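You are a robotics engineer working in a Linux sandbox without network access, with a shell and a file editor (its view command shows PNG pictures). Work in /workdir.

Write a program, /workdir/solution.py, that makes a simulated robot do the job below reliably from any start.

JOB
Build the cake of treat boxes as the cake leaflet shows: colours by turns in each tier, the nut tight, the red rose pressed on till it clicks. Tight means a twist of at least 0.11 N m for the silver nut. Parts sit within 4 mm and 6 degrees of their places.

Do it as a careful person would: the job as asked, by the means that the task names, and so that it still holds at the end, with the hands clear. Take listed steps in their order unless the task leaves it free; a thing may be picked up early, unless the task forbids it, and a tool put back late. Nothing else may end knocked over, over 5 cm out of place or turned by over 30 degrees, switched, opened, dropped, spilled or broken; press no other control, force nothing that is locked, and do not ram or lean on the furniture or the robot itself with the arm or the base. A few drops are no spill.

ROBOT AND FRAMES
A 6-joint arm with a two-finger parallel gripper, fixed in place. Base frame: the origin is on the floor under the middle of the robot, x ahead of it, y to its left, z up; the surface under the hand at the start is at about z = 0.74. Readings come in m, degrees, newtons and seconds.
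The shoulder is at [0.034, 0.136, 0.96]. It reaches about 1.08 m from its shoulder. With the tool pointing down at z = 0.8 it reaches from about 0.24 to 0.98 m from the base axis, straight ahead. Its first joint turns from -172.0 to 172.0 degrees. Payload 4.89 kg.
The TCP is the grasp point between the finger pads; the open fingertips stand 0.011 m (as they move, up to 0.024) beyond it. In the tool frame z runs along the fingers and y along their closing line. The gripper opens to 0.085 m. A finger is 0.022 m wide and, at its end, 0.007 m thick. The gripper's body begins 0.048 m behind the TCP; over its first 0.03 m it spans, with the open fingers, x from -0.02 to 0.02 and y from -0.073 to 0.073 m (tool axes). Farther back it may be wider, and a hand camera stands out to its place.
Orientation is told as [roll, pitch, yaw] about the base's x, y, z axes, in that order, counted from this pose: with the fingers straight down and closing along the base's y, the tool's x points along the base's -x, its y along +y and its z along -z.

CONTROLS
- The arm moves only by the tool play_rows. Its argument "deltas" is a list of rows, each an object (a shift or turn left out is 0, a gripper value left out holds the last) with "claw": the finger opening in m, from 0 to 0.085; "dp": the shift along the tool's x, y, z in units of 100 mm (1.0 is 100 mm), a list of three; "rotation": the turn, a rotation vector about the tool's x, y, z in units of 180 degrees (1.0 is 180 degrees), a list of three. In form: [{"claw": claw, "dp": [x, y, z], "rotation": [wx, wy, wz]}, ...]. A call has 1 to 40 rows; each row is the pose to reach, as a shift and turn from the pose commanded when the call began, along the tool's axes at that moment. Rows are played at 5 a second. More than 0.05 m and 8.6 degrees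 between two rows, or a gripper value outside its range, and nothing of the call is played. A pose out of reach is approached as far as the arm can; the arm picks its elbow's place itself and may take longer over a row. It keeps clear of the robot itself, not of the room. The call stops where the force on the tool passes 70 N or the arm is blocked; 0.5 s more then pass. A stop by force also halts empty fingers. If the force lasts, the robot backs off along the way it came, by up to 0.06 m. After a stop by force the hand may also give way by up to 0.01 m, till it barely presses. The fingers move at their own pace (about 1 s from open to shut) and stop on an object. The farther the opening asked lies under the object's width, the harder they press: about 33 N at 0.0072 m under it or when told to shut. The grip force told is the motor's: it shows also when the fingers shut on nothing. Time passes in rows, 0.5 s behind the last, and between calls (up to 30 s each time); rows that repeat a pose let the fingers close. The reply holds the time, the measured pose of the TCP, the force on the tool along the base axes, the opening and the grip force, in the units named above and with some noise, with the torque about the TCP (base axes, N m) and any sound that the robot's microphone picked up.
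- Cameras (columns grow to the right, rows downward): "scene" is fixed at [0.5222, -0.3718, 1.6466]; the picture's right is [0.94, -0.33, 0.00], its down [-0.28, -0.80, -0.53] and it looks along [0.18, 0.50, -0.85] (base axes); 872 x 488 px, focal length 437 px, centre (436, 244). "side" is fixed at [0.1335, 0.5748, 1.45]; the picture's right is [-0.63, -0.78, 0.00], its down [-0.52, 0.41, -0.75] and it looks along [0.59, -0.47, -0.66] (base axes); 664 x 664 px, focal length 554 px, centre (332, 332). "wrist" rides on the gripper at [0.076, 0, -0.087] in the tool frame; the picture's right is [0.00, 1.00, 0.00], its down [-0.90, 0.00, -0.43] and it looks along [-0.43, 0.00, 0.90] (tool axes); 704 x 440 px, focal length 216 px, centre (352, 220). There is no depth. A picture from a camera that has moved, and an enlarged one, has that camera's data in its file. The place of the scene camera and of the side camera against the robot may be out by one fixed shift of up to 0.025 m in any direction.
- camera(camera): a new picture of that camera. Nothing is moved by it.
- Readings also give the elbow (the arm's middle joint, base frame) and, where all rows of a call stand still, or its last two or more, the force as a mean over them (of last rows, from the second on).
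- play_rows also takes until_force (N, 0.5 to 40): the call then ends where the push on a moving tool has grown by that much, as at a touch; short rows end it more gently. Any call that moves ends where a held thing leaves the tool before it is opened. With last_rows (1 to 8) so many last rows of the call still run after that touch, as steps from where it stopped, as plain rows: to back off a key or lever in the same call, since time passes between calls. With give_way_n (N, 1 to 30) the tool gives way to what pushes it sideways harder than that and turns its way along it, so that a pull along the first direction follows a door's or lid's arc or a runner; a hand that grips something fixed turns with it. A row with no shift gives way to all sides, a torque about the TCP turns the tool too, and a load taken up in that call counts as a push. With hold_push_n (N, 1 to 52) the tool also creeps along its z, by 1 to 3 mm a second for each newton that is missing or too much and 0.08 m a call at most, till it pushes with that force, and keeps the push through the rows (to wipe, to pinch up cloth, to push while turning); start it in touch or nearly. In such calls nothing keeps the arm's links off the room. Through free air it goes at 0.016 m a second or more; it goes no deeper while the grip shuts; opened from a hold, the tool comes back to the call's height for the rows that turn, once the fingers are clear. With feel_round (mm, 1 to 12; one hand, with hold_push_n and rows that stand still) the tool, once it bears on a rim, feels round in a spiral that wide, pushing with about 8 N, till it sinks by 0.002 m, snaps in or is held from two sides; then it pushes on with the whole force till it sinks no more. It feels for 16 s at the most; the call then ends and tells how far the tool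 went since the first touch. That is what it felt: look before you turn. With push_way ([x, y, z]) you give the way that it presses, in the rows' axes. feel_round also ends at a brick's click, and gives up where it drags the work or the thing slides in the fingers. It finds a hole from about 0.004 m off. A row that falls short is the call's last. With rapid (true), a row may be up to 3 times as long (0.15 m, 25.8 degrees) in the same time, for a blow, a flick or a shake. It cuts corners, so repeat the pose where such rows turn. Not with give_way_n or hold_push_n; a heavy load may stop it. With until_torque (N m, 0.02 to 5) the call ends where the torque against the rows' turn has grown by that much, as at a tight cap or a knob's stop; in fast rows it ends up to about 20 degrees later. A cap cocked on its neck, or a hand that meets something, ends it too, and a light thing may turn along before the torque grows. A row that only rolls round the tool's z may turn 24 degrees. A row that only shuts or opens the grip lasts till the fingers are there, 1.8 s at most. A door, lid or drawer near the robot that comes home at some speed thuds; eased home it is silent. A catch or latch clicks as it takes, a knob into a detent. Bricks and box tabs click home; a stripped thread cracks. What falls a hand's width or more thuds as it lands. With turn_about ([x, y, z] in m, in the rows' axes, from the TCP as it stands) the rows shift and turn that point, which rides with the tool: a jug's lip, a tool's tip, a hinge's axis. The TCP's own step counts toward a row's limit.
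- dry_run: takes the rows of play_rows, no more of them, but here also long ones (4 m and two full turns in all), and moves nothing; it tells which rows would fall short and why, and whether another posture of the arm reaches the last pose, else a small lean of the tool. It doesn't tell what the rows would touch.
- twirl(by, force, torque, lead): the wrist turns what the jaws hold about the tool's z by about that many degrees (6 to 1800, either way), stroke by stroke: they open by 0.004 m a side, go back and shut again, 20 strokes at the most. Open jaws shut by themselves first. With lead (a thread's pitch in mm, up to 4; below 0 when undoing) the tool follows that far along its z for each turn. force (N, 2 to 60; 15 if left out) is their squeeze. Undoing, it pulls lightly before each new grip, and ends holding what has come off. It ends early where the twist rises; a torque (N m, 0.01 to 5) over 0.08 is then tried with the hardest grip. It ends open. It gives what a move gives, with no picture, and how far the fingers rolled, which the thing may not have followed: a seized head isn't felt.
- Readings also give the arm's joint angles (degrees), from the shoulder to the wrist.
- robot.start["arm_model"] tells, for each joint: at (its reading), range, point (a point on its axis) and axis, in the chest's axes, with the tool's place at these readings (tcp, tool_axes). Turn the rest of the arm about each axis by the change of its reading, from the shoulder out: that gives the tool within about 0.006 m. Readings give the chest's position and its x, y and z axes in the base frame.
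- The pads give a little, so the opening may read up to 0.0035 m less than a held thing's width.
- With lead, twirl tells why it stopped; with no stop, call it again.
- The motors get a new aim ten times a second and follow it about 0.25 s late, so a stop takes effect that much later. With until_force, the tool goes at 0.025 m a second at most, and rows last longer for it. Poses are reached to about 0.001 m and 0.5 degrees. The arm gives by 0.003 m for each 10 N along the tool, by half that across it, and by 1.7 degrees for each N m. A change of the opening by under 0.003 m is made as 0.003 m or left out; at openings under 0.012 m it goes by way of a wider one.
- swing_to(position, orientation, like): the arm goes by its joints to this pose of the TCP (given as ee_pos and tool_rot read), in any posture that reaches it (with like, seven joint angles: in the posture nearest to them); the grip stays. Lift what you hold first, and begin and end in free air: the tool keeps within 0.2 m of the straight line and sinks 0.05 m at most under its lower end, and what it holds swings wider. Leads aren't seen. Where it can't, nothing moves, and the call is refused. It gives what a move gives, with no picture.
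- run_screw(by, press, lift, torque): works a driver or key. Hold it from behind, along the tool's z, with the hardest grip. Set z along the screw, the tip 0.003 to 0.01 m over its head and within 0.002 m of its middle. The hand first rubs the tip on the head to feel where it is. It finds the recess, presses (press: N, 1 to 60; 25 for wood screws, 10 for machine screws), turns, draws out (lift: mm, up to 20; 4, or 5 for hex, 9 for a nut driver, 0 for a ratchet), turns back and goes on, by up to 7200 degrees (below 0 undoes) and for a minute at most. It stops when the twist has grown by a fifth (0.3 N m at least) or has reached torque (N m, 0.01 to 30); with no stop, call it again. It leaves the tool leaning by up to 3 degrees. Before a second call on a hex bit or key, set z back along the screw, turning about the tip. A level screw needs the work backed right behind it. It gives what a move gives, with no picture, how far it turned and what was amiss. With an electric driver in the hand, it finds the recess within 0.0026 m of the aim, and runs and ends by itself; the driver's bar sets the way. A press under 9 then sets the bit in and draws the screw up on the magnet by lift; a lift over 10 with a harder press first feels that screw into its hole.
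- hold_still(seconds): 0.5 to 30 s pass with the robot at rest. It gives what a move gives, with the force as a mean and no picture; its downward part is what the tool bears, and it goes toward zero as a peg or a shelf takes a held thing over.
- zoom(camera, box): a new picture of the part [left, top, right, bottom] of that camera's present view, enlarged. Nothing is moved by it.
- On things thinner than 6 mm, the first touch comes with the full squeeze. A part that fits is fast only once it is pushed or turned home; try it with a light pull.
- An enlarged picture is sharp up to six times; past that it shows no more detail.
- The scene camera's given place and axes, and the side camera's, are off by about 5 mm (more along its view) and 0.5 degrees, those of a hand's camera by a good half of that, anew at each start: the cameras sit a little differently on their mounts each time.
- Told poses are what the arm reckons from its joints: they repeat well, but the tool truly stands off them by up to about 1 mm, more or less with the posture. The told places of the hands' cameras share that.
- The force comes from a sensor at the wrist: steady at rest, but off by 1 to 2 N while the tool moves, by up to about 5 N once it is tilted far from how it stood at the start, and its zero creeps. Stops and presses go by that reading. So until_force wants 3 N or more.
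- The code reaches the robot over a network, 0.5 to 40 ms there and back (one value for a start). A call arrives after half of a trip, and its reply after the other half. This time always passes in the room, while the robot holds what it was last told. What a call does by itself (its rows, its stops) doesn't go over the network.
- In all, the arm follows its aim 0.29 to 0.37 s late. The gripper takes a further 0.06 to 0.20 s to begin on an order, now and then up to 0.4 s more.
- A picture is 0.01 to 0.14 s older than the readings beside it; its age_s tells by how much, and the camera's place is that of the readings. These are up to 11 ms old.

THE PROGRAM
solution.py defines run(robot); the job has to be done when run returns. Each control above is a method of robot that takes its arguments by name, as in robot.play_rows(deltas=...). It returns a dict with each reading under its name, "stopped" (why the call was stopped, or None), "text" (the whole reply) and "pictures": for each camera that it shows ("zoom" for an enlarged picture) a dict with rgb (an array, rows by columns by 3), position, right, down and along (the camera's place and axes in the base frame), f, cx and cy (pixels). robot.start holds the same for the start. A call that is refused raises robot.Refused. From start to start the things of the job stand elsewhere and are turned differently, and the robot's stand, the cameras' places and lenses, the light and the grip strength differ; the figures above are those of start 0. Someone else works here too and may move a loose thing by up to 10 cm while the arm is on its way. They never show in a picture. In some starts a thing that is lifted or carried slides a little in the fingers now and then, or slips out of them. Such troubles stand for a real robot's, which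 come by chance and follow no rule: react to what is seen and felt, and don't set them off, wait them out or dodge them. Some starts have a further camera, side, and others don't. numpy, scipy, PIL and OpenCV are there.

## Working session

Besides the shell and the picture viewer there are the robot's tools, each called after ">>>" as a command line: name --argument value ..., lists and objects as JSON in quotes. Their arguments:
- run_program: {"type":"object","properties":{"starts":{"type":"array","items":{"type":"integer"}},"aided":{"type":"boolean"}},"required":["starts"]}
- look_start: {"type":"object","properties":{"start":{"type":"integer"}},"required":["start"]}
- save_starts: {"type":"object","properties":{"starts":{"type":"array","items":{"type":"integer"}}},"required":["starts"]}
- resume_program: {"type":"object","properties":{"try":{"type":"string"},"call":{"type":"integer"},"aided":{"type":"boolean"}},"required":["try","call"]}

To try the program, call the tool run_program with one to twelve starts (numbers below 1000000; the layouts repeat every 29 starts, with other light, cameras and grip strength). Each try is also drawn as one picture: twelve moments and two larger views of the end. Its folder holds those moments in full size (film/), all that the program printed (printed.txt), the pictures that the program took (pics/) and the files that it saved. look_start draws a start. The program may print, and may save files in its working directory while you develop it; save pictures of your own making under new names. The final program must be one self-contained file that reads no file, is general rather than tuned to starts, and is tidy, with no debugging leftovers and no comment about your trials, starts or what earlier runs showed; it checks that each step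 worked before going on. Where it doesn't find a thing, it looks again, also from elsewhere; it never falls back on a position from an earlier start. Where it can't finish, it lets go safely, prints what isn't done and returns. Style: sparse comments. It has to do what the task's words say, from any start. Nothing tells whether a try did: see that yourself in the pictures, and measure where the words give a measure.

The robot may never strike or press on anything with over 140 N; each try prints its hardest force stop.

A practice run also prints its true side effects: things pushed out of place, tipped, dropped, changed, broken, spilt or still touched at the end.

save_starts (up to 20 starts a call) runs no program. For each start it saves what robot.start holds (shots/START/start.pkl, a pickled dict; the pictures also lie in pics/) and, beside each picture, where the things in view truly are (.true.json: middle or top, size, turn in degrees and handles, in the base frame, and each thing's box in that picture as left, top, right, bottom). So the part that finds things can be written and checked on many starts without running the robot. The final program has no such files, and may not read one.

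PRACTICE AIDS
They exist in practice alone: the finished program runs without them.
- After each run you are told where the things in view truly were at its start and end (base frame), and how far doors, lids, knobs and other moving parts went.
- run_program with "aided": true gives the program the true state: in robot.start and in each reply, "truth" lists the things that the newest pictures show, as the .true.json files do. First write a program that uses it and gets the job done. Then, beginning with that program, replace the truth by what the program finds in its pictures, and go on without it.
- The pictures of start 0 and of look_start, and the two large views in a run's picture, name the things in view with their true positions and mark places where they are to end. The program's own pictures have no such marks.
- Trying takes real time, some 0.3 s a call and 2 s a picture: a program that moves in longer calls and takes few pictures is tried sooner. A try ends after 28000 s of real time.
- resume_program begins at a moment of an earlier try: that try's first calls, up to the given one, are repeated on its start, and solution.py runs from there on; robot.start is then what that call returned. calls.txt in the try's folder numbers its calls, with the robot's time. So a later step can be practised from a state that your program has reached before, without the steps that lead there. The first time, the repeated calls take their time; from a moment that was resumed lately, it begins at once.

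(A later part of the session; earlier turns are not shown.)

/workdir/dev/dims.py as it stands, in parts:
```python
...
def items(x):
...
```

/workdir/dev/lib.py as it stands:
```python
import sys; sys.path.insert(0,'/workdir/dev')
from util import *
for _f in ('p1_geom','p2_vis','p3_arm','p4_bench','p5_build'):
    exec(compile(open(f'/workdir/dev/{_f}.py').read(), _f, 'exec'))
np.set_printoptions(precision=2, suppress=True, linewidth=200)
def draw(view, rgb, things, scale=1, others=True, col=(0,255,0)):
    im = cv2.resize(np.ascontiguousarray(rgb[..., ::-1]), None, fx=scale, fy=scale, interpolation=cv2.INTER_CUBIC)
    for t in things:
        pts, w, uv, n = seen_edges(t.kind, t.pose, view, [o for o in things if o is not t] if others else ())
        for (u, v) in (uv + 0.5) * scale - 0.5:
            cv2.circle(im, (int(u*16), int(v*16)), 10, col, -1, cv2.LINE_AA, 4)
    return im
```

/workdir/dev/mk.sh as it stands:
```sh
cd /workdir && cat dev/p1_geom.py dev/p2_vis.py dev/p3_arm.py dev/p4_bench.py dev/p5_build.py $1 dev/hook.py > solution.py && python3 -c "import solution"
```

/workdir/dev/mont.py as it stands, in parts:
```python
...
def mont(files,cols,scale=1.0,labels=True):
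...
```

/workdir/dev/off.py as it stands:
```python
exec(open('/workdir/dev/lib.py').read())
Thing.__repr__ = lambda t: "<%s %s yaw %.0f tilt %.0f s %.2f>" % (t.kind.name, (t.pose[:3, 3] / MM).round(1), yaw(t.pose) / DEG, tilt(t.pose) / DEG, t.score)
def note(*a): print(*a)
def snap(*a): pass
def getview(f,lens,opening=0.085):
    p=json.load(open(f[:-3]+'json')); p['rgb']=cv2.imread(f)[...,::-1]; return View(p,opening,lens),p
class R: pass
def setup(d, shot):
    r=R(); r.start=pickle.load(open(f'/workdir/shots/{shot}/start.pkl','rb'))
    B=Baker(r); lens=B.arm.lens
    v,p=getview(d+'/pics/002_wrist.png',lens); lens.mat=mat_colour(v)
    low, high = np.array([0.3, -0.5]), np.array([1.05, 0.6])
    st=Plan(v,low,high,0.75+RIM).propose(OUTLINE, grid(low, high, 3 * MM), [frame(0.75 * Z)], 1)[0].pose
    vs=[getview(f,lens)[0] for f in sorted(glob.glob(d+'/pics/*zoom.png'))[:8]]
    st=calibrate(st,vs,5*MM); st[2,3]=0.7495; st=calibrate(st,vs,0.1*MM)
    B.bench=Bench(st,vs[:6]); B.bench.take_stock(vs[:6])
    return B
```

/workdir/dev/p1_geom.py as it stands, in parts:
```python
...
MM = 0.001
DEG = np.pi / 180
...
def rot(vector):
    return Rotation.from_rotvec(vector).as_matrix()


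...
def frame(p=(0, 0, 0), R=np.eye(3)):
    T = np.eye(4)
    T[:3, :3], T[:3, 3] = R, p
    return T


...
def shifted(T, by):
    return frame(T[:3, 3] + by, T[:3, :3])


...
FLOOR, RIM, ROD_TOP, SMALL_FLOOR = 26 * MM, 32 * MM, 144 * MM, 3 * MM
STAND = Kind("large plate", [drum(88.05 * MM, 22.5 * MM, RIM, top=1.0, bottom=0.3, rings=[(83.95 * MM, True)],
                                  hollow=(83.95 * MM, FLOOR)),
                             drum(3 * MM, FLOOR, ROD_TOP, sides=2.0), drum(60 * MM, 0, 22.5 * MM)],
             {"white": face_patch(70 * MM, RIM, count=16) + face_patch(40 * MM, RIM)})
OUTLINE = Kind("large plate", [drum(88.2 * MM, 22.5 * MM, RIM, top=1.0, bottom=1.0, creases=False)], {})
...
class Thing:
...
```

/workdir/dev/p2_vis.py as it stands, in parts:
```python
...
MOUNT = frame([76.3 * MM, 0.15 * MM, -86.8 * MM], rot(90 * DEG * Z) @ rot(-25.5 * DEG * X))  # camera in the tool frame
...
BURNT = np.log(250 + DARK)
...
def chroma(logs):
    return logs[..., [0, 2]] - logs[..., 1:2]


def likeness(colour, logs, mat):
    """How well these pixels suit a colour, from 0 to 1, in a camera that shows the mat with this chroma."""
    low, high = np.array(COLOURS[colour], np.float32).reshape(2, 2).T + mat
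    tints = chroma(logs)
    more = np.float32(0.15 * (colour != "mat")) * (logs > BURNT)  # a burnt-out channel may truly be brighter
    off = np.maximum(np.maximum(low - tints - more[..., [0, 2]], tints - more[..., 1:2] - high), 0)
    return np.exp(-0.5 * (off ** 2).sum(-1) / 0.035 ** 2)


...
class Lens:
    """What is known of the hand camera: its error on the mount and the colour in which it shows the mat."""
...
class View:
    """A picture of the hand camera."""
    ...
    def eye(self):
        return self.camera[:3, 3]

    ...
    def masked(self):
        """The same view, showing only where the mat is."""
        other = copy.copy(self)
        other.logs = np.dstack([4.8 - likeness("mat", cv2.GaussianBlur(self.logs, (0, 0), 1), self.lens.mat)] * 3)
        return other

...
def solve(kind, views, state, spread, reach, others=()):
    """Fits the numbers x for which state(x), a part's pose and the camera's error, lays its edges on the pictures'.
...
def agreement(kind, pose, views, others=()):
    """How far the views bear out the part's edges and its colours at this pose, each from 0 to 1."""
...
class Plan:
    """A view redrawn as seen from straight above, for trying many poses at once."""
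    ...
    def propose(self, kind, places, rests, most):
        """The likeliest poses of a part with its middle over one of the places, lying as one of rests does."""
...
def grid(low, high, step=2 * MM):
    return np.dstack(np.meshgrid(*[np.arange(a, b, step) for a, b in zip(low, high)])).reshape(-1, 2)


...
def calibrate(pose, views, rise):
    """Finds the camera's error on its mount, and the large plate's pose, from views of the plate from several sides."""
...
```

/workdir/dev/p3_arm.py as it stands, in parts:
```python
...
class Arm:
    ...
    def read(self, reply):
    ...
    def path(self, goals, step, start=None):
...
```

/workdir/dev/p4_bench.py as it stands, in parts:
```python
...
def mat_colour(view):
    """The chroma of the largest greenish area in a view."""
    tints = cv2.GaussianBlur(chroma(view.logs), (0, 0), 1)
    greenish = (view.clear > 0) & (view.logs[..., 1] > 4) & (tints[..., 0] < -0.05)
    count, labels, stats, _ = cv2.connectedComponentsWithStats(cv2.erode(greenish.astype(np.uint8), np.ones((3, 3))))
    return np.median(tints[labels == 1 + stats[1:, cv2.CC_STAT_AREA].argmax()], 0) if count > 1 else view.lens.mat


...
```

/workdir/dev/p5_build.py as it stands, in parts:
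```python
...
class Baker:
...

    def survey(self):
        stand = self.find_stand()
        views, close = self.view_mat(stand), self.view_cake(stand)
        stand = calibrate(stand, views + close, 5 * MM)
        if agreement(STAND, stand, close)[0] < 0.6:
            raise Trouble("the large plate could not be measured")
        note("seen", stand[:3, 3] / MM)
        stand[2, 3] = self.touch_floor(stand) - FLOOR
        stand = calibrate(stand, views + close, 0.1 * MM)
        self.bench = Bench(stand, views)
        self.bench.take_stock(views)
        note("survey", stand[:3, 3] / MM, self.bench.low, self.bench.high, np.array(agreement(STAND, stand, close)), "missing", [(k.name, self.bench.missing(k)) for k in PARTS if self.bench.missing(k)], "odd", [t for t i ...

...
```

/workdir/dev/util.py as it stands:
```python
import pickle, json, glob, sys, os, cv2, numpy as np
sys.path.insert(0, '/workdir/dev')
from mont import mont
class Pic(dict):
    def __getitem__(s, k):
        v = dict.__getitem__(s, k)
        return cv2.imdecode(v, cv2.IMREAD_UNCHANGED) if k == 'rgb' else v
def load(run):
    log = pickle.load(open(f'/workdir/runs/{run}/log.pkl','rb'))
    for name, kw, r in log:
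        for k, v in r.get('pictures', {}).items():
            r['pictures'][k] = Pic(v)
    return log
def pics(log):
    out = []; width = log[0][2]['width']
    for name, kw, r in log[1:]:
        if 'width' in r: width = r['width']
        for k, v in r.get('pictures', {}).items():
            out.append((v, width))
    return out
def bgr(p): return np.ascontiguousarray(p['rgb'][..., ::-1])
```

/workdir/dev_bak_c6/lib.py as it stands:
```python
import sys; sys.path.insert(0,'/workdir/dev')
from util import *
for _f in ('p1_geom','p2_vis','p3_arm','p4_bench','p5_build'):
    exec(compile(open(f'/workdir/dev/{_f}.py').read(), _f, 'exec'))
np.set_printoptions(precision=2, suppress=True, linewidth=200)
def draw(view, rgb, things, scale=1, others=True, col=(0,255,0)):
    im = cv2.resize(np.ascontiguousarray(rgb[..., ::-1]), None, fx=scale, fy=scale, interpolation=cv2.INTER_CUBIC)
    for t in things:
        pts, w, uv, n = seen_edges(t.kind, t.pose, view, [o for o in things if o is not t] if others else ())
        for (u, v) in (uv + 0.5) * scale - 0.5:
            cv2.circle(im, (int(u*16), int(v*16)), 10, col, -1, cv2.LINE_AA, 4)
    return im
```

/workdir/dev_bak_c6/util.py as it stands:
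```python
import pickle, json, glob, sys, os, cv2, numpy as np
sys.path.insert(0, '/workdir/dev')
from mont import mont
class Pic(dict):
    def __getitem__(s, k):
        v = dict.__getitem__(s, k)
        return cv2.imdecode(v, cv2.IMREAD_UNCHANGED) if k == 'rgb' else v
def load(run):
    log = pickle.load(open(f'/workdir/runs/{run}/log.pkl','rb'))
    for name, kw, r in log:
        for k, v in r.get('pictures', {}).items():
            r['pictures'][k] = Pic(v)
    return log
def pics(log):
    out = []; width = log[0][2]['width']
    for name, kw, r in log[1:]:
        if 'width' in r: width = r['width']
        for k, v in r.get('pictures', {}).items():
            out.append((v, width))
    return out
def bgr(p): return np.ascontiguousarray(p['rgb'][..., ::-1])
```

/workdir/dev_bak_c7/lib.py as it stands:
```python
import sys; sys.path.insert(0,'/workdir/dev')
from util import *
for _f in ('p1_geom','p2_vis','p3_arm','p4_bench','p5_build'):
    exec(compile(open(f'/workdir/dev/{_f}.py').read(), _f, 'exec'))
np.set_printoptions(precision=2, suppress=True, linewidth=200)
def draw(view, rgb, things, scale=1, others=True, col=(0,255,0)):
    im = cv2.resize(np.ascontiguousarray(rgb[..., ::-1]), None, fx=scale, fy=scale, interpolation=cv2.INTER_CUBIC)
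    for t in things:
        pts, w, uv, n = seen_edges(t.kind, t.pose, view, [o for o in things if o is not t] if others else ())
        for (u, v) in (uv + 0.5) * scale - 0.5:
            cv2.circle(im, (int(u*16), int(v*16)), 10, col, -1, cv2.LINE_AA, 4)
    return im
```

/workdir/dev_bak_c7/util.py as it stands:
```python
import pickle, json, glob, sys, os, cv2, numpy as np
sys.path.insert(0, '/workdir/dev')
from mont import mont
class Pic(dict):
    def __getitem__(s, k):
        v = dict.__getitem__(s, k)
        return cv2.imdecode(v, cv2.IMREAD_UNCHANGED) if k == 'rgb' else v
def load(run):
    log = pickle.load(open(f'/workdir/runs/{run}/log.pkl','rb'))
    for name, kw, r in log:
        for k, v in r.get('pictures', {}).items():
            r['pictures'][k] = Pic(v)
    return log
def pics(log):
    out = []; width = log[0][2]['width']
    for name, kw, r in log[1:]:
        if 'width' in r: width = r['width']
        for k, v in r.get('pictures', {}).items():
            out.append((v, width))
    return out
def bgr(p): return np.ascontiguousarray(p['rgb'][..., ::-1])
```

```bash
cd /workdir && python3 dev/sum.py 036 170 | cut -c1-190; grep -n -B3 -A14 "gripped False 0.0[34]" runs/036_start20/out.txt | head -30 | cut -c1-170; export OMP_NUM_THREADS=1 OPENBLAS_NUM_THREADS=1; (python3 dev/t_reg.py dev 1 0 > /tmp/reg0.txt 2>&1 &) ; (python3 dev/t_reg.py dev 1 1 > /tmp/reg1.txt 2>&1 &)
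```

```text
== 036_start20
[22 34s] leaflet 0.84 [84.  0.  0.] -2.0
[124 249s] inspect [1.17 2.4  0.52] [ 2.47 -1.45  9.73] 0.91
[171 336s] spot True 0.90 [<large blue box [866.  208.7 764.2] yaw 96 tilt 90 s 0.93>
[175 353s] gripped False 0.0393 [-0.1 -0.2  0.9] lean 8
[177 355s] set aside <large blue box [797.6 203.3 774.8] yaw -0 tilt 90 s 1.00>
[187 377s] spot True 0.92 [<large blue box [797.3 202.9 774.5] yaw -0 tilt 90 s 0.92>
[191 395s] gripped False 0.0171 [ 0.  -0.2  1.1] lean 17
[193 397s] set aside <large blue box [777.6 163.3 765.4] yaw -90 tilt 30 s 1.00>
[397 940s] nut <silver nut [696.6  30.5 867.4] yaw 0 tilt 0 s 0.87> [0.82 1.02]
The nut is tight at 0.19 N m.
[401 950s] spot True 0.96 [<red rose [466.6  61.8 753. ] yaw 176 tilt 87 s 0.96>
[405 961s] gripped False 0.03 [ 0.4 -0.2  1.2] lean 12
[407 963s] set aside <red rose [517.6  63.3 750.2] yaw -120 tilt 0 s 1.00>
[429 1005s] pressed 20 snap [-0.2  0.2 -1.3] [-0.3 -0.4  2. ]
The cake is built.
[432 1011s] end, cpu 97
rests [25.2, 67.7, 124.1, 136.1] twists 0.08 0.10 0.13 0.15 0.17 0.25
== 036_start26
[22 34s] leaflet 1.00 [94.  0.  0.] 4.0
[105 220s] inspect [5.26 5.81 1.55] [ 6.17 -5.43 -3.98] 0.89
[108 224s] down 7.7 [-1.8  0.5  4. ]
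[113 231s] down 7.7 [-0.8 -0.1  0.4]
[118 237s] down 7.8 [-1.   0.2  0.7]
Trying again: the large blue box does not sit in its place.
[119 238s] set aside <large blue box [537.7 153.6 749.4] yaw 120 tilt 0 s 1.00>
[131 263s] check 180 <large blue box [629.4  81.7 774.4] yaw 180 tilt 0 s 0.20> misfit 1.6
[143 282s] stock missing [] odd [] 
[413 948s] nut <silver nut [696.7  80.7 867.2] yaw -0 tilt 0 s 0.81> [0.86 1.02]
The nut is tight at 0.19 N m.
[429 978s] pressed 20 snap [-0.5  0.5 -1.1] [-1.8  1.1 -0.6]
The cake is built.
[432 984s] end, cpu 118
rests [24.8, 67.6, 124.7, 136.4] twists 0.08 0.05 0.07 0.13 0.14 0.14 0.16 0.21 0.21
== 036_start49
[22 34s] leaflet 0.84 [84.  0.  0.] -2.0
[66 151s] spot False 0.00 [<large blue box [652.4 281.  749.6] yaw -170 tilt 0 s 0.31>
[102 210s] spot False 0.00 [<large blue box [653.4 280.9 749.7] yaw -171 tilt 0 s 0.00>
[179 354s] spot True 0.95 [<large blue box [866.6 208.1 765. ] yaw 96 tilt 90 s 0.97>
[183 370s] gripped False 0.0393 [ 0.   0.2 -0.1] lean 8
[185 372s] set aside <large blue box [798.2 202.7 775.2] yaw -0 tilt 90 s 1.00>
[195 394s] spot True 0.89 [<large blue box [797.9 201.7 775. ] yaw -0 tilt 90 s 0.89>
[199 412s] gripped False 0.0172 [ 0.2 -0.7  1. ] lean 17
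[201 414s] set aside <large blue box [778.2 142.7 765.6] yaw -120 tilt 30 s 1.00>
[313 634s] inspect [ 0.32 -0.07  0.83] [-0.1  -1.18 -5.08] 0.91
[405 964s] nut <silver nut [697.2  29.7 867.9] yaw 1 tilt 0 s 0.85> [0.84 1.02]
The nut is tight at 0.17 N m.
[409 974s] spot True 0.96 [<red rose [467.6  61.2 753.7] yaw 177 tilt 88 s 0.96>
[413 986s] gripped False 0.0312 [-0.4  1.1 -0.5] lean 20
[415 988s] set aside <red rose [518.2  62.7 749.8] yaw 90 tilt 0 s 1.00>
[437 1030s] pressed 20 snap [ 0.1  0.1 -1.2] [ 0.  -0.3  1.3]
The cake is built.
[440 1036s] end, cpu 96
rests [25.2, 67.8, 124.6, 136.5] twists 0.08 0.08 0.14 0.16 0.15 0.21
69-[169 331s] spot False 0.98 [<large blue box [866.1 208.4 764.7] yaw 96 tilt 90 s 0.98>]
70-[171 336s] spot True 0.90 [<large blue box [866.  208.7 764.2] yaw 96 tilt 90 s 0.93>, <large blue box [853.3 156.3 776.9] yaw -94 tilt 91 s 0.31>]
71-[173 349s] spot False 0.90 [<large blue box [866.3 208.7 763.4] yaw 96 tilt 90 s 0.90>]
72:[175 353s] gripped False 0.0393 [-0.1 -0.2  0.9] lean 8
73-[177 355s] inspect [-0.03 -0.86  0.11] [-0.3  -0.08 -0.42] 0.98
74-[177 355s] set aside <large blue box [797.6 203.3 774.8] yaw -0 tilt 90 s 1.00>
75-[179 361s] inspect [-0.03 -0.04 -0.08] [ 0.16  0.1  -0.15] 1.01
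76-[185 372s] spot False 0.93 [<large blue box [797.5 202.6 774.8] yaw -0 tilt 90 s 0.93>]
77-[187 377s] spot True 0.92 [<large blue box [797.3 202.9 774.5] yaw -0 tilt 90 s 0.92>]
78-[189 390s] spot False 0.89 [<large blue box [797.6 202.9 773.7] yaw -0 tilt 90 s 0.89>]
79-[191 395s] gripped False 0.0171 [ 0.  -0.2  1.1] lean 17
80-[193 397s] inspect [-0.04 -0.04 -0.31] [-0.03 -0.36  0.02] 0.99
81-[193 397s] set aside <large blue box [777.6 163.3 765.4] yaw -90 tilt 30 s 1.00>
82-[195 403s] inspect [-0.06 -0.07 -0.01] [-0.27  0.16 -0.07] 1.01
83-[201 415s] spot False 0.98 [<large blue box [771.2 164.  749.1] yaw -101 tilt 0 s 0.98>]
84-[203 418s] spot False 0.98 [<large blue box [771.2 164.  749. ] yaw -101 tilt 0 s 0.98>]
85-[205 422s] gripped True 0.0168 [-0.2 -0.4  1.1] lean 0
86-[207 424s] inspect [-0.01  0.14 -0.52] [0.22 0.09 0.17] 0.97
--
188-[399 945s] spot False 0.96 [<red rose [466.6  61.8 753.2] yaw 177 tilt 87 s 0.96>]
189-[401 950s] spot True 0.96 [<red rose [466.6  61.8 753. ] yaw 176 tilt 87 s 0.96>]
190-[403 955s] spot False 0.94 [<red rose [466.6  61.7 752.7] yaw 176 tilt 87 s 0.95>]
191:[405 961s] gripped False 0.03 [ 0.4 -0.2  1.2] lean 12
192-[407 963s] inspect [ 0.04 -0.33 -0.14] [0.1  0.04 0.01] 0.97
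193-[407 963s] set aside <red rose [517.6  63.3 750.2] yaw -120 tilt 0 s 1.00>
194-[409 969s] inspect [-0.08  0.02  0.04] [-0.13  0.61  0.36] 0.96
195-[415 981s] spot False 0.95 [<red rose [516.6  65.8 749.2] yaw 2 tilt 0 s 0.95>]
196-[417 983s] spot False 0.89 [<red rose [517.9  64.5 749.3] yaw 3 tilt 0 s 0.92>]
197-[419 988s] gripped True 0.03 [ 0.4 -0.6  1.4] lean 0
198-[421 990s] inspect [ 0.25 -0.09 -0.38] [-0.1  -1.51  0.51] 0.99
```

```bash
sleep 570; cat /tmp/reg0.txt /tmp/reg1.txt | wc -l
```

```text
19
```

```bash
sleep 570; cat /tmp/reg0.txt /tmp/reg1.txt | wc -l
```

```text
41
```

```bash
for i in $(seq 57); do pgrep -f t_reg.py >/dev/null || break; sleep 10; done; cat /tmp/reg0.txt /tmp/reg1.txt | wc -l; cat /tmp/reg0.txt /tmp/reg1.txt | grep "MISS\|FALSE\|ODD\|EXC" | cut -c1-330; cat /tmp/reg0.txt /tmp/reg1.txt | awk '{print $1%29, $1, $6, $8, $0}' | sort -n | sed 's/^\([0-9]*\) \([0-9]*\) \([0-9.]*\) \([0-9]*\) .*NR/\1 \2 \3 \4/; s/ \(MISS\|FALSE\|ODD\).*//' | tr -d '.[]' | tr -s ' ' | paste - - - | cut -c1-200
```

```text
64
42 stand 0.87 0.90 min 0.64 cpu 92 NR [631. -20.] [562.  48.] MISS [('column', (0.563, 0.319, 0.749))] FALSE [<column [565. 318. 759.] y-4 t90 s0.76>]
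0 29 077 38 604 26 592 158	0 58 073 37 603 26 592 158	1 1 070 60 594 -84 528 -38
1 30 069 63 594 -86 528 -40	1 59 073 59 594 -86 528 -40	2 2 068 62 489 -15 428 -21
2 31 070 58 489 -16 427 -21	2 60 071 58 490 -17 428 -22	3 3 076 40 451 115 461 59
3 32 067 40 451 116 461 60	3 61 057 112 450 115 460 59	4 33 073 40 554 32 490 96
4 4 074 40 555 34 491 97	4 62 076 38 554 33 490 96	5 34 064 43 614 -38 590 43
5 5 074 42 613 -39 590 42	5 63 076 40 615 -37 591 43	6 35 074 42 694 14 651 65
6 6 069 45 694 15 651 65	6 64 073 41 694 16 650 66	7 36 070 42 491 -104 516 -26
7 65 073 40 489 -104 514 -26	7 7 071 40 491 -105 516 -27	8 37 072 41 547 -55 589 53
8 66 072 38 546 -54 588 53	8 8 069 40 547 -53 589 54	9 38 077 60 659 -106 629 30
9 67 072 57 661 -106 630 29	9 9 078 62 660 -105 629 29	10 10 079 40 660 -255 598 56
10 39 075 41 658 -255 597 56	10 68 077 38 660 -254 599 57	11 11 066 89 629 -20 593 138
11 40 072 91 628 -22 593 136	11 69 075 88 628 -21 592 137	12 12 071 40 442 -3 476 99
12 41 076 39 443 -3 477 99	12 70 071 37 442 -4 476 98	13 13 060 89 563 48 631 -19
13 42 064 92 631 -20 562 48	14 14 071 40 643 80 566 105	14 43 075 39 643 80 567 105
14 72 067 41 644 80 567 106	15 15 078 97 544 -69 544 -21	15 44 077 93 544 -69 544 -20
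16 16 080 38 494 -211 559 17	16 45 078 36 493 -210 558 17	16 74 081 36 494 -211 559 17
17 17 069 100 497 36 531 149	17 46 073 40 498 37 532 150	18 18 077 43 559 132 488 18
18 47 075 42 560 133 487 19	19 19 063 41 452 76 500 107	19 48 071 38 452 78 499 106
20 20 064 43 544 30 453 63	20 49 064 38 544 30 454 62	21 21 077 61 471 79 430 11
22 22 065 129 493 -28 457 176	23 23 076 44 514 -14 559 50	24 24 081 89 442 -195 446 -34
25 25 077 39 659 -89 631 85	26 26 063 46 519 -16 532 65	27 27 066 34 517 -24 557 36
28 28 075 40 607 -99 609 -17		
```

```bash
cd /workdir && export OMP_NUM_THREADS=1 OPENBLAS_NUM_THREADS=1; for i in $(seq 40); do pgrep -f t_reg.py >/dev/null || break; sleep 10; done; cat /tmp/reg0.txt /tmp/reg1.txt | wc -l;  cat /tmp/reg0.txt /tmp/reg1.txt | grep "MISS\|FALSE\|ODD\|EXC" | cut -c1-230; (python3 dev/t_reg.py dev 200 all 3,8,14,23,26,34,49,66,76,87 > /tmp/g0.txt 2>&1 &) ; (python3 dev/t_reg.py dev 90 all 3,8,14,23,26,34,49,66,76,87 > /tmp/g1.txt 2>&1 &)
```

```text
73
71 stand 0.93 0.90 min 0.69 cpu 93 NR [631. -20.] [562.  49.] MISS [('column', (0.563, 0.319, 0.749))] FALSE [<column [562. 318. 761.] y-180 t80 s0.78>]
42 stand 0.87 0.90 min 0.64 cpu 92 NR [631. -20.] [562.  48.] MISS [('column', (0.563, 0.319, 0.749))] FALSE [<column [565. 318. 759.] y-4 t90 s0.76>]
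```

```bash
for i in $(seq 57); do pgrep -f t_reg.py >/dev/null || break; sleep 10; done; cut -c1-400 /tmp/g0.txt; echo; cut -c1-400 /tmp/g1.txt
```

```text
3 stand 0.84 0.81 min 0.75 cpu 56 NR [451. 116.] [461.  60.]
8 stand 0.73 0.36 min 0.49 cpu 435 NR [545. -53.] [587.  57.] MISS [('large pink box', (0.828, 0.284, 0.777)), ('large blue box', (0.724, 0.286, 0.777))] FALSE [<large pink box [825. 285. 787.] y176 t2 s0.71>, <large blue box [721. 287. 786.] y-170 t2 s0.60>] ODD [<silver nut [587.  57. 755.] y0 t0 s0.58>]
14 stand 0.87 0.91 min 0.70 cpu 55 NR [643.  80.] [566. 106.]

3 stand 0.88 0.84 min 0.73 cpu 37 NR [451. 115.] [461.  59.]
8 stand 0.85 0.87 min 0.66 cpu 38 NR [547. -53.] [589.  54.]
14 stand 0.88 0.89 min 0.69 cpu 39 NR [643.  80.] [566. 105.]
23 stand 0.93 0.90 min 0.71 cpu 41 NR [514. -14.] [559.  50.]
26 stand 0.82 0.91 min 0.38 cpu 103 NR [519. -12.] [532.  65.] MISS [('large pink box', (0.513, 0.396, 0.777))]
34 stand 0.90 0.83 min 0.62 cpu 40 NR [614. -38.] [590.  43.]
49 stand 0.90 0.92 min 0.63 cpu 40 NR [544.  30.] [454.  62.]
66 stand 0.92 0.86 min 0.71 cpu 39 NR [546. -54.] [588.  53.]
76 stand 0.80 0.80 min 0.67 cpu 44 NR [559. 133.] [488.  19.]
87 stand 0.80 0.85 min 0.65 cpu 38 NR [604.  27.] [592. 159.]
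```

```bash
cd /workdir && export OMP_NUM_THREADS=1 OPENBLAS_NUM_THREADS=1; cat > dev/t_ov.py <<'E'
exec(open('/workdir/dev/off.py').read())
d=sorted(glob.glob('/workdir/runs/0[12]*_start%s'%sys.argv[1]))[-1]; lens=Lens()
fs=sorted(glob.glob(d+'/pics/*zoom.png'))[:8]
G=float(sys.argv[2])/np.mean([np.median(cv2.imread(f)[...,1]) for f in fs[:6]]); print(G)
def gv(f):
    p=json.load(open(f[:-3]+'json')); p['rgb']=np.clip(cv2.imread(f)[...,::-1]*G,0,255).astype(np.uint8); return View(p,0.085,lens),p['rgb']
v,rgb=gv(d+'/pics/002_wrist.png'); lens.mat=mat_colour(v); print(lens.mat)
low, high = np.array([0.3, -0.5]), np.array([1.05, 0.6])
found=Plan(v,low,high,0.75+RIM).propose(OUTLINE, grid(low, high, 3 * MM), [frame(0.75 * Z)], 1)[0]; print(found)
vs=[gv(f) for f in fs]
st=calibrate(found.pose,[a for a,b in vs],5*MM); print(st[:3,3]/MM,lens.error[:3,3]/MM,agreement(STAND,st,[a for a,b in vs[6:]]))
ims=[]
for i in (0,3,6,7):
    a,b=vs[i]; ims.append(draw(a,b,[Thing(STAND,st)])); m=((4.8-a.masked().logs)*255).astype(np.uint8); ims.append(draw(a,m,[Thing(OUTLINE,st)]))
cv2.imwrite('/workdir/pics/m.png',mont(ims,2,0.65))
E
python3 dev/t_ov.py 8 200; cut -c1-300 /tmp/g0.txt | tail -n +4
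```

```text
1.3114754098360655
[-0.12 -0.11]
<large plate [747.  34. 750.] yaw 0 tilt 0 s 0.73>
[745.03  31.41 750.06] [ 2.37 -7.18 -4.59] (np.float64(0.3615398077314623), np.float32(1.02))
```

View /workdir/pics/m.png

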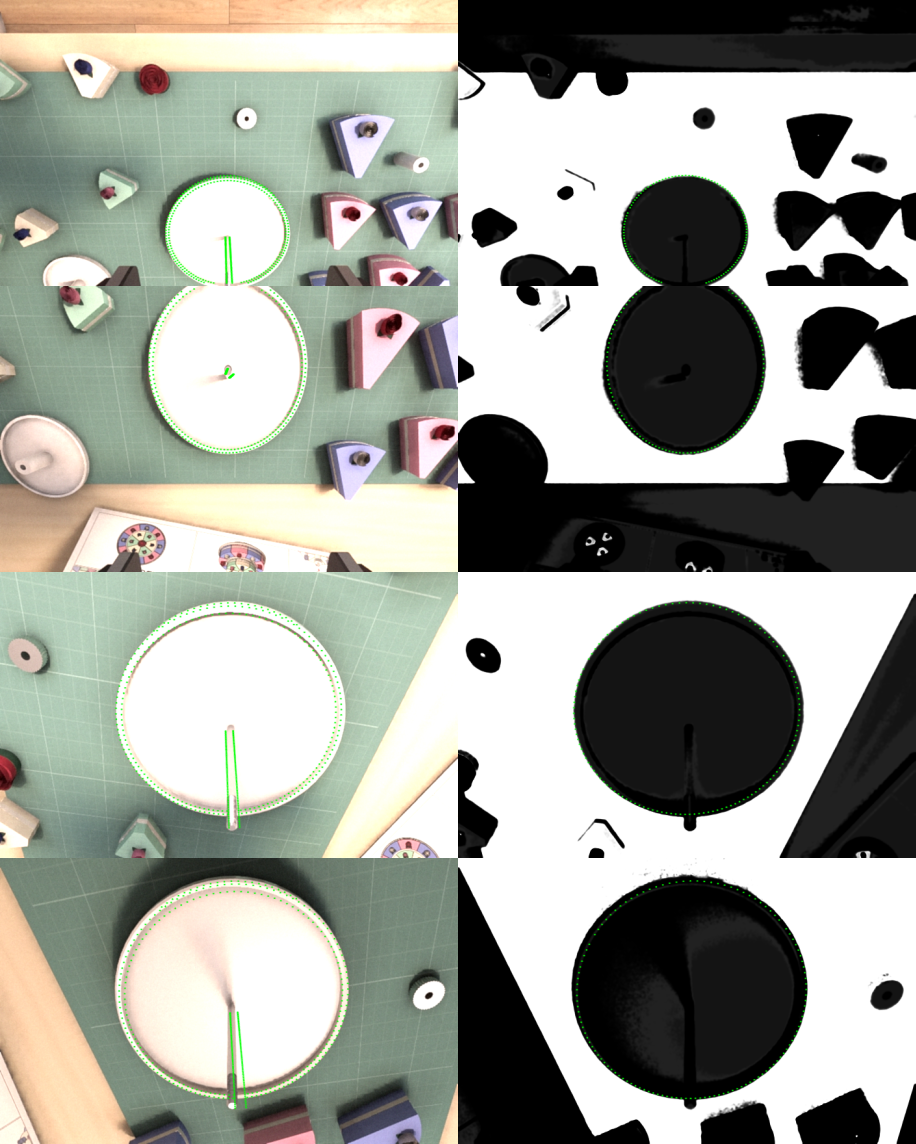

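```bash
cd /workdir && export OMP_NUM_THREADS=1 OPENBLAS_NUM_THREADS=1; pkill -f t_reg.py; sed -n '/^def calibrate/,$p' dev/p2_vis.py; cat > dev/t_ov2.py <<'E'
exec(open('/workdir/dev/off.py').read())
def cal(pose,views,rise,stages):
    spread = np.array([5 * MM, 5 * MM, rise] + [5 * MM] * 3 + [0.3 * DEG] * 3)
    masked=[view.masked() for view in views]
    for kind,reach in stages:
        camera = views[0].lens.error @ MOUNT
        pose = solve(kind, masked if kind is OUTLINE else views, lambda x: (shifted(pose, x[:3]), camera @ frame(x[3:6], rot(x[6:])) @ inv(MOUNT)), spread, reach*MM)
    return pose
V={'cur':((OUTLINE,8),(STAND,1)),'oo':((OUTLINE,8),(OUTLINE,4),(STAND,1)),'o16':((OUTLINE,14),(OUTLINE,4),(STAND,1)),'s3':((OUTLINE,8),(STAND,3))}
for k in sys.argv[1].split(','):
  d=sorted(glob.glob('/workdir/runs/0[123]*_start%s'%k))
  d=[x for x in d if os.path.exists(x+'/pics/002_wrist.png') and len(glob.glob(x+'/pics/*zoom.png'))>12][-1]
  fs=sorted(glob.glob(d+'/pics/*zoom.png'))[:8]
  for gain in (0,200):
    lens=Lens()
    G=gain/np.mean([np.median(cv2.imread(f)[...,1]) for f in fs[:6]]) or 1
    def gv(f):
        p=json.load(open(f[:-3]+'json')); p['rgb']=np.clip(cv2.imread(f)[...,::-1]*G,0,255).astype(np.uint8); return View(p,0.085,lens)
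    v=gv(d+'/pics/002_wrist.png'); lens.mat=mat_colour(v)
    low, high = np.array([0.3, -0.5]), np.array([1.05, 0.6])
    found=Plan(v,low,high,0.75+RIM).propose(OUTLINE, grid(low, high, 3 * MM), [frame(0.75 * Z)], 1)[0]
    vs=[gv(f) for f in fs]; s='%s g%d '%(k,gain)
    for n,stages in V.items():
        lens.error=np.eye(4); st=cal(found.pose,vs,5*MM,stages)
        s+='| %s %s %s %.2f '%(n,(st[:3,3]/MM).round(1),(lens.error[:3,3]/MM).round(1),agreement(STAND,st,vs[6:])[0])
    print(s,flush=True)
E
python3 dev/t_ov2.py 8,66,76 & python3 dev/t_ov2.py 37,3,34; wait
```

```text
def calibrate(pose, views, rise):
    """Finds the camera's error on its mount, and the large plate's pose, from views of the plate from several sides."""
    spread = np.array([5 * MM, 5 * MM, rise] + [5 * MM] * 3 + [0.3 * DEG] * 3)
    for kind, seen, reach in ((OUTLINE, [view.masked() for view in views], 8 * MM), (STAND, views, 1 * MM)):
        camera = views[0].lens.error @ MOUNT
        pose = solve(kind, seen, lambda x: (shifted(pose, x[:3]), camera @ frame(x[3:6], rot(x[6:])) @ inv(MOUNT)),
                     spread, reach)
    return pose
8 g0 | cur [746.6  30.5 751.5] [-0.6 -2.1 -1.3] 0.89 | oo [746.6  30.5 751.5] [-0.6 -2.1 -1.3] 0.89 | o16 [746.6  30.5 751.5] [-0.6 -2.1 -1.3] 0.89 | s3 [746.6  30.5 751.5] [-0.6 -2.1 -1.3] 0.89 
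37 g0 | cur [747.6  29.1 750.5] [ 0.6 -1.2 -1.9] 0.84 | oo [747.6  29.1 750.5] [ 0.7 -1.2 -1.9] 0.84 | o16 [747.6  29.1 750.6] [ 0.6 -1.2 -1.9] 0.84 | s3 [747.6  29.1 750.5] [ 0.6 -1.2 -1.9] 0.84 
8 g200 | cur [745.   31.4 750.1] [ 2.4 -7.2 -4.6] 0.36 | oo [745.1  31.8 749.8] [ 3.  -7.5 -4.5] 0.39 | o16 [746.5  29.8 761.1] [  1.   -9.1 -15.6] 0.33 | s3 [746.5  31.2 751.7] [ 0.4 -3.9 -6.2] 0.50 
37 g200 | cur [747.6  29.1 750.5] [ 0.8 -1.3 -2. ] 0.78 | oo [747.6  29.1 750.7] [ 0.6 -1.3 -2.2] 0.78 | o16 [747.3  28.4 759.4] [  3.3  -8.5 -15.6] 0.39 | s3 [747.6  29.1 750.5] [ 0.8 -1.3 -2. ] 0.78 
66 g0 | cur [746.6  29.4 750.3] [-1.7 -0.9 -5.1] 0.88 | oo [746.6  29.4 750.3] [-1.7 -0.9 -5.1] 0.88 | o16 [746.6  29.4 750.3] [-1.7 -0.9 -5.1] 0.88 | s3 [746.6  29.4 750.3] [-1.7 -0.9 -5.1] 0.88 
3 g0 | cur [646.6  79.5 752.2] [ 1.4  0.5 -0.5] 0.85 | oo [646.6  79.5 752.2] [ 1.4  0.5 -0.5] 0.85 | o16 [646.6  79.5 752.2] [ 1.4  0.5 -0.5] 0.85 | s3 [646.6  79.5 752.3] [ 1.4  0.5 -0.6] 0.85 
66 g200 | cur [746.5  29.4 750.8] [-1.8 -0.9 -5.6] 0.74 | oo [746.5  29.4 750.8] [-1.8 -0.9 -5.6] 0.74 | o16 [746.5  29.4 750.8] [-1.8 -0.9 -5.6] 0.74 | s3 [746.5  29.4 750.8] [-1.8 -0.9 -5.6] 0.74 
3 g200 | cur [646.6  79.5 752.3] [ 1.4  0.5 -0.7] 0.81 | oo [646.6  79.5 752.3] [ 1.4  0.4 -0.7] 0.81 | o16 [646.6  79.5 752.3] [ 1.4  0.4 -0.7] 0.81 | s3 [646.6  79.5 752.3] [ 1.4  0.4 -0.7] 0.81 
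76 g0 | cur [697.   81.1 750.9] [-0.8  1.2  3.3] 0.82 | oo [697.   81.1 750.9] [-0.8  1.2  3.3] 0.82 | o16 [697.   81.1 750.9] [-0.8  1.2  3.3] 0.82 | s3 [697.   81.1 750.9] [-0.8  1.2  3.3] 0.82 
34 g0 | cur [797.5  30.4 750. ] [ 1.3 -2.  -3.5] 0.84 | oo [797.5  30.4 750.1] [ 1.3 -2.  -3.5] 0.84 | o16 [797.5  30.4 750.1] [ 1.3 -2.  -3.5] 0.84 | s3 [797.5  30.4 750. ] [ 1.4 -2.  -3.5] 0.84 
76 g200 | cur [697.   81.1 750.8] [-0.7  1.1  3.2] 0.82 | oo [697.   81.1 750.8] [-0.7  1.1  3.2] 0.82 | o16 [697.   81.1 750.8] [-0.7  1.1  3.2] 0.82 | s3 [697.   81.1 750.8] [-0.7  1.1  3.2] 0.82 
34 g200 | cur [797.5  30.3 750.4] [ 1.2 -2.1 -4. ] 0.60 | oo [797.5  30.3 750.4] [ 1.2 -2.1 -4.1] 0.59 | o16 [797.5  30.4 750.5] [ 1.1 -2.1 -4.2] 0.59 | s3 [797.5  30.3 750.3] [ 1.2 -2.1 -4. ] 0.60 
```

```bash
cd /workdir && export OMP_NUM_THREADS=1 OPENBLAS_NUM_THREADS=1; python3 - <<'E'
p='dev/p2_vis.py'
s=open(p).read()
def rep(a,b,n=1):
    global s
    assert s.count(a)==n,(a,s.count(a))
    s=s.replace(a,b)
rep('''    tints = chroma(logs)
    more = np.float32(0.15 * (colour != "mat")) * (logs > BURNT)  # a burnt-out channel may truly be brighter
''','''    tints = chroma(logs)
    more = np.float32(-0.15 if colour == "mat" else 0.15) * (logs > BURNT)  # burnt out, a pixel suits any pale part
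''')
rep('''        other.logs = np.dstack([4.8 - likeness("mat", cv2.GaussianBlur(self.logs, (0, 0), 1), self.lens.mat)] * 3)
''','''        mat = likeness("mat", cv2.GaussianBlur(self.logs, (0, 0), 1), self.lens.mat)
        other.logs = np.dstack([4.8 - np.clip(2 * mat - 0.5, 0, 1)] * 3)
''')
open(p,'w').write(s)
p='dev/p5_build.py'
s=open(p).read()
rep('''    def survey(self):
''','''    def survey(self):
        self.arm.lens.error = np.eye(4)
''')
rep("if agreement(STAND, stand, close)[0] < 0.6:","if agreement(STAND, stand, close)[0] < 0.55:")
open(p,'w').write(s)
E
sed -i "s/,'oo':((OUTLINE,8),(OUTLINE,4),(STAND,1))//; s/,'s3':((OUTLINE,8),(STAND,3))//" dev/t_ov2.py
python3 dev/t_ov2.py 8,66,76,26,17,15 & python3 dev/t_ov2.py 37,3,34,35,21,10; wait
```

```text
8 g0 | cur [746.6  30.5 751.5] [-0.6 -2.1 -1.3] 0.89 | o16 [746.6  30.5 751.5] [-0.6 -2.1 -1.3] 0.90 
37 g0 | cur [747.6  29.1 750.5] [ 0.6 -1.2 -1.9] 0.84 | o16 [747.6  29.1 750.5] [ 0.7 -1.2 -1.9] 0.84 
8 g200 | cur [746.6  30.5 751.7] [-0.6 -2.2 -1.6] 0.82 | o16 [746.6  30.5 751.7] [-0.6 -2.2 -1.6] 0.82 
37 g200 | cur [747.6  29.1 750.7] [ 0.5 -1.2 -2.2] 0.78 | o16 [747.6  29.1 750.7] [ 0.5 -1.3 -2.2] 0.78 
66 g0 | cur [746.6  29.4 750.3] [-1.7 -0.9 -5.1] 0.88 | o16 [746.6  29.4 750.3] [-1.7 -0.9 -5.1] 0.88 
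3 g0 | cur [646.6  79.5 752.3] [ 1.4  0.5 -0.6] 0.85 | o16 [646.6  79.5 752.3] [ 1.4  0.5 -0.6] 0.85 
66 g200 | cur [746.5  29.4 750.8] [-1.8 -0.9 -5.6] 0.74 | o16 [746.5  29.4 750.8] [-1.8 -0.9 -5.6] 0.74 
3 g200 | cur [646.6  79.5 752.3] [ 1.4  0.5 -0.7] 0.81 | o16 [646.6  79.5 752.3] [ 1.4  0.5 -0.7] 0.81 
76 g0 | cur [697.   81.1 750.9] [-0.8  1.2  3.3] 0.82 | o16 [697.   81.1 750.9] [-0.8  1.2  3.3] 0.82 
34 g0 | cur [797.5  30.4 750. ] [ 1.4 -2.  -3.5] 0.84 | o16 [797.5  30.4 750.1] [ 1.3 -2.  -3.5] 0.84 
76 g200 | cur [697.   81.1 750.8] [-0.7  1.1  3.2] 0.82 | o16 [697.   81.1 750.8] [-0.7  1.1  3.2] 0.82 
34 g200 | cur [797.5  30.3 750.2] [ 1.2 -2.1 -3.9] 0.60 | o16 [797.5  30.3 750.3] [ 1.2 -2.1 -4. ] 0.60 
26 g0 | cur [696.7  80.6 750.7] [-4.3  0.   4.6] 0.93 | o16 [696.7  80.6 750.7] [-4.3  0.   4.6] 0.93 
35 g0 | cur [847.5  80.  750.5] [-1.3 -3.2 -0.9] 0.93 | o16 [847.5  80.  750.5] [-1.3 -3.2 -0.9] 0.93 
26 g200 | cur [696.7  80.6 750.9] [-4.4  0.1  4.5] 0.93 | o16 [696.7  80.6 750.9] [-4.4  0.1  4.5] 0.93 
35 g200 | cur [847.5  80.  750.5] [-1.3 -3.2 -1. ] 0.91 | o16 [847.5  80.  750.5] [-1.3 -3.2 -1. ] 0.91 
17 g0 | cur [696.4 130.9 749.6] [ 4.4 -1.5  7.7] 0.88 | o16 [696.4 130.9 749.5] [ 4.5 -1.5  7.7] 0.88 
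21 g0 | cur [646.6  30.2 750.7] [ 1.6  1.6 -3.7] 0.87 | o16 [646.6  30.2 750.8] [ 1.5  1.6 -3.8] 0.87 
17 g200 | cur [696.4 130.8 749.6] [ 4.5 -1.6  7.6] 0.86 | o16 [696.4 130.9 749.6] [ 4.5 -1.6  7.6] 0.86 
21 g200 | cur [646.6  30.2 750.8] [ 1.5  1.6 -4. ] 0.83 | o16 [646.6  30.2 750.8] [ 1.5  1.6 -4. ] 0.83 
15 g0 | cur [697.3 -20.7 750.2] [-3.3 -0.7  0.6] 0.90 | o16 [697.3 -20.7 750.2] [-3.3 -0.7  0.6] 0.90 
10 g0 | cur [797.3  30.1 751.6] [ 1.9  2.2 -7.6] 0.90 | o16 [797.3  30.1 751.6] [ 1.8  2.2 -7.6] 0.90 
15 g200 | cur [697.3 -20.7 750.3] [-3.3 -0.7  0.5] 0.88 | o16 [697.3 -20.7 750.3] [-3.3 -0.7  0.5] 0.88 
10 g200 | cur [797.3  30.1 751.8] [ 1.8  2.2 -7.8] 0.88 | o16 [797.3  30.1 751.8] [ 1.8  2.2 -7.8] 0.88 
```

>>> save_starts --starts '[116,117,118,119,120,121,122,123,124,125,126,127,128,129,130,131,132,133,134,135]'

```text
shots/116: start.pkl, pics/000_scene.true.json, pics/000_wrist.true.json, pics/000_side.true.json
shots/117: start.pkl, pics/000_scene.true.json, pics/000_wrist.true.json, pics/000_side.true.json
shots/118: start.pkl, pics/000_scene.true.json, pics/000_wrist.true.json, pics/000_side.true.json
shots/119: start.pkl, pics/000_scene.true.json, pics/000_wrist.true.json, pics/000_side.true.json
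shots/120: start.pkl, pics/000_scene.true.json, pics/000_wrist.true.json, pics/000_side.true.json
shots/121: start.pkl, pics/000_scene.true.json, pics/000_wrist.true.json, pics/000_side.true.json
shots/122: start.pkl, pics/000_scene.true.json, pics/000_wrist.true.json, pics/000_side.true.json
shots/123: start.pkl, pics/000_scene.true.json, pics/000_wrist.true.json, pics/000_side.true.json
shots/124: start.pkl, pics/000_scene.true.json, pics/000_wrist.true.json, pics/000_side.true.json
shots/125: start.pkl, pics/000_scene.true.json, pics/000_wrist.true.json, pics/000_side.true.json
shots/126: start.pkl, pics/000_scene.true.json, pics/000_wrist.true.json, pics/000_side.true.json
shots/127: start.pkl, pics/000_scene.true.json, pics/000_wrist.true.json, pics/000_side.true.json
shots/128: start.pkl, pics/000_scene.true.json, pics/000_wrist.true.json, pics/000_side.true.json
shots/129: start.pkl, pics/000_scene.true.json, pics/000_wrist.true.json, pics/000_side.true.json
shots/130: start.pkl, pics/000_scene.true.json, pics/000_wrist.true.json, pics/000_side.true.json
shots/131: start.pkl, pics/000_scene.true.json, pics/000_wrist.true.json, pics/000_side.true.json
shots/132: start.pkl, pics/000_scene.true.json, pics/000_wrist.true.json, pics/000_side.true.json
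shots/133: start.pkl, pics/000_scene.true.json, pics/000_wrist.true.json, pics/000_side.true.json
shots/134: start.pkl, pics/000_scene.true.json, pics/000_wrist.true.json, pics/000_side.true.json
shots/135: start.pkl, pics/000_scene.true.json, pics/000_wrist.true.json, pics/000_side.true.json
```

>>> save_starts --starts '[136,137,138,139,140,141,142,143,144,145,146,147,148,149,150,151,152,153,154,155]'

```text
shots/136: start.pkl, pics/000_scene.true.json, pics/000_wrist.true.json, pics/000_side.true.json
shots/137: start.pkl, pics/000_scene.true.json, pics/000_wrist.true.json, pics/000_side.true.json
shots/138: start.pkl, pics/000_scene.true.json, pics/000_wrist.true.json, pics/000_side.true.json
shots/139: start.pkl, pics/000_scene.true.json, pics/000_wrist.true.json, pics/000_side.true.json
shots/140: start.pkl, pics/000_scene.true.json, pics/000_wrist.true.json, pics/000_side.true.json
shots/141: start.pkl, pics/000_scene.true.json, pics/000_wrist.true.json, pics/000_side.true.json
shots/142: start.pkl, pics/000_scene.true.json, pics/000_wrist.true.json, pics/000_side.true.json
shots/143: start.pkl, pics/000_scene.true.json, pics/000_wrist.true.json, pics/000_side.true.json
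shots/144: start.pkl, pics/000_scene.true.json, pics/000_wrist.true.json, pics/000_side.true.json
shots/145: start.pkl, pics/000_scene.true.json, pics/000_wrist.true.json, pics/000_side.true.json
shots/146: start.pkl, pics/000_scene.true.json, pics/000_wrist.true.json, pics/000_side.true.json
shots/147: start.pkl, pics/000_scene.true.json, pics/000_wrist.true.json, pics/000_side.true.json
shots/148: start.pkl, pics/000_scene.true.json, pics/000_wrist.true.json, pics/000_side.true.json
shots/149: start.pkl, pics/000_scene.true.json, pics/000_wrist.true.json, pics/000_side.true.json
shots/150: start.pkl, pics/000_scene.true.json, pics/000_wrist.true.json, pics/000_side.true.json
shots/151: start.pkl, pics/000_scene.true.json, pics/000_wrist.true.json, pics/000_side.true.json
shots/152: start.pkl, pics/000_scene.true.json, pics/000_wrist.true.json, pics/000_side.true.json
shots/153: start.pkl, pics/000_scene.true.json, pics/000_wrist.true.json, pics/000_side.true.json
shots/154: start.pkl, pics/000_scene.true.json, pics/000_wrist.true.json, pics/000_side.true.json
shots/155: start.pkl, pics/000_scene.true.json, pics/000_wrist.true.json, pics/000_side.true.json
```

>>> save_starts --starts '[156,157,158,159,160,161,162,163,164,165,166,167,168,169,170,171,172,173,174,175]'

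```text
shots/156: start.pkl, pics/000_scene.true.json, pics/000_wrist.true.json, pics/000_side.true.json
shots/157: start.pkl, pics/000_scene.true.json, pics/000_wrist.true.json, pics/000_side.true.json
shots/158: start.pkl, pics/000_scene.true.json, pics/000_wrist.true.json, pics/000_side.true.json
shots/159: start.pkl, pics/000_scene.true.json, pics/000_wrist.true.json, pics/000_side.true.json
shots/160: start.pkl, pics/000_scene.true.json, pics/000_wrist.true.json, pics/000_side.true.json
shots/161: start.pkl, pics/000_scene.true.json, pics/000_wrist.true.json, pics/000_side.true.json
shots/162: start.pkl, pics/000_scene.true.json, pics/000_wrist.true.json, pics/000_side.true.json
shots/163: start.pkl, pics/000_scene.true.json, pics/000_wrist.true.json, pics/000_side.true.json
shots/164: start.pkl, pics/000_scene.true.json, pics/000_wrist.true.json, pics/000_side.true.json
shots/165: start.pkl, pics/000_scene.true.json, pics/000_wrist.true.json, pics/000_side.true.json
shots/166: start.pkl, pics/000_scene.true.json, pics/000_wrist.true.json, pics/000_side.true.json
shots/167: start.pkl, pics/000_scene.true.json, pics/000_wrist.true.json, pics/000_side.true.json
shots/168: start.pkl, pics/000_scene.true.json, pics/000_wrist.true.json, pics/000_side.true.json
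shots/169: start.pkl, pics/000_scene.true.json, pics/000_wrist.true.json, pics/000_side.true.json
shots/170: start.pkl, pics/000_scene.true.json, pics/000_wrist.true.json, pics/000_side.true.json
shots/171: start.pkl, pics/000_scene.true.json, pics/000_wrist.true.json, pics/000_side.true.json
shots/172: start.pkl, pics/000_scene.true.json, pics/000_wrist.true.json, pics/000_side.true.json
shots/173: start.pkl, pics/000_scene.true.json, pics/000_wrist.true.json, pics/000_side.true.json
shots/174: start.pkl, pics/000_scene.true.json, pics/000_wrist.true.json, pics/000_side.true.json
shots/175: start.pkl, pics/000_scene.true.json, pics/000_wrist.true.json, pics/000_side.true.json
```

>>> save_starts --starts '[176,177,178,179,180,181,182,183,184,185,186,187,188,189,190,191,192,193,194,195]'

```text
shots/176: start.pkl, pics/000_scene.true.json, pics/000_wrist.true.json, pics/000_side.true.json
shots/177: start.pkl, pics/000_scene.true.json, pics/000_wrist.true.json, pics/000_side.true.json
shots/178: start.pkl, pics/000_scene.true.json, pics/000_wrist.true.json, pics/000_side.true.json
shots/179: start.pkl, pics/000_scene.true.json, pics/000_wrist.true.json, pics/000_side.true.json
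shots/180: start.pkl, pics/000_scene.true.json, pics/000_wrist.true.json, pics/000_side.true.json
shots/181: start.pkl, pics/000_scene.true.json, pics/000_wrist.true.json, pics/000_side.true.json
shots/182: start.pkl, pics/000_scene.true.json, pics/000_wrist.true.json, pics/000_side.true.json
shots/183: start.pkl, pics/000_scene.true.json, pics/000_wrist.true.json, pics/000_side.true.json
shots/184: start.pkl, pics/000_scene.true.json, pics/000_wrist.true.json, pics/000_side.true.json
shots/185: start.pkl, pics/000_scene.true.json, pics/000_wrist.true.json, pics/000_side.true.json
shots/186: start.pkl, pics/000_scene.true.json, pics/000_wrist.true.json, pics/000_side.true.json
shots/187: start.pkl, pics/000_scene.true.json, pics/000_wrist.true.json, pics/000_side.true.json
shots/188: start.pkl, pics/000_scene.true.json, pics/000_wrist.true.json, pics/000_side.true.json
shots/189: start.pkl, pics/000_scene.true.json, pics/000_wrist.true.json, pics/000_side.true.json
shots/190: start.pkl, pics/000_scene.true.json, pics/000_wrist.true.json, pics/000_side.true.json
shots/191: start.pkl, pics/000_scene.true.json, pics/000_wrist.true.json, pics/000_side.true.json
shots/192: start.pkl, pics/000_scene.true.json, pics/000_wrist.true.json, pics/000_side.true.json
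shots/193: start.pkl, pics/000_scene.true.json, pics/000_wrist.true.json, pics/000_side.true.json
shots/194: start.pkl, pics/000_scene.true.json, pics/000_wrist.true.json, pics/000_side.true.json
shots/195: start.pkl, pics/000_scene.true.json, pics/000_wrist.true.json, pics/000_side.true.json
```

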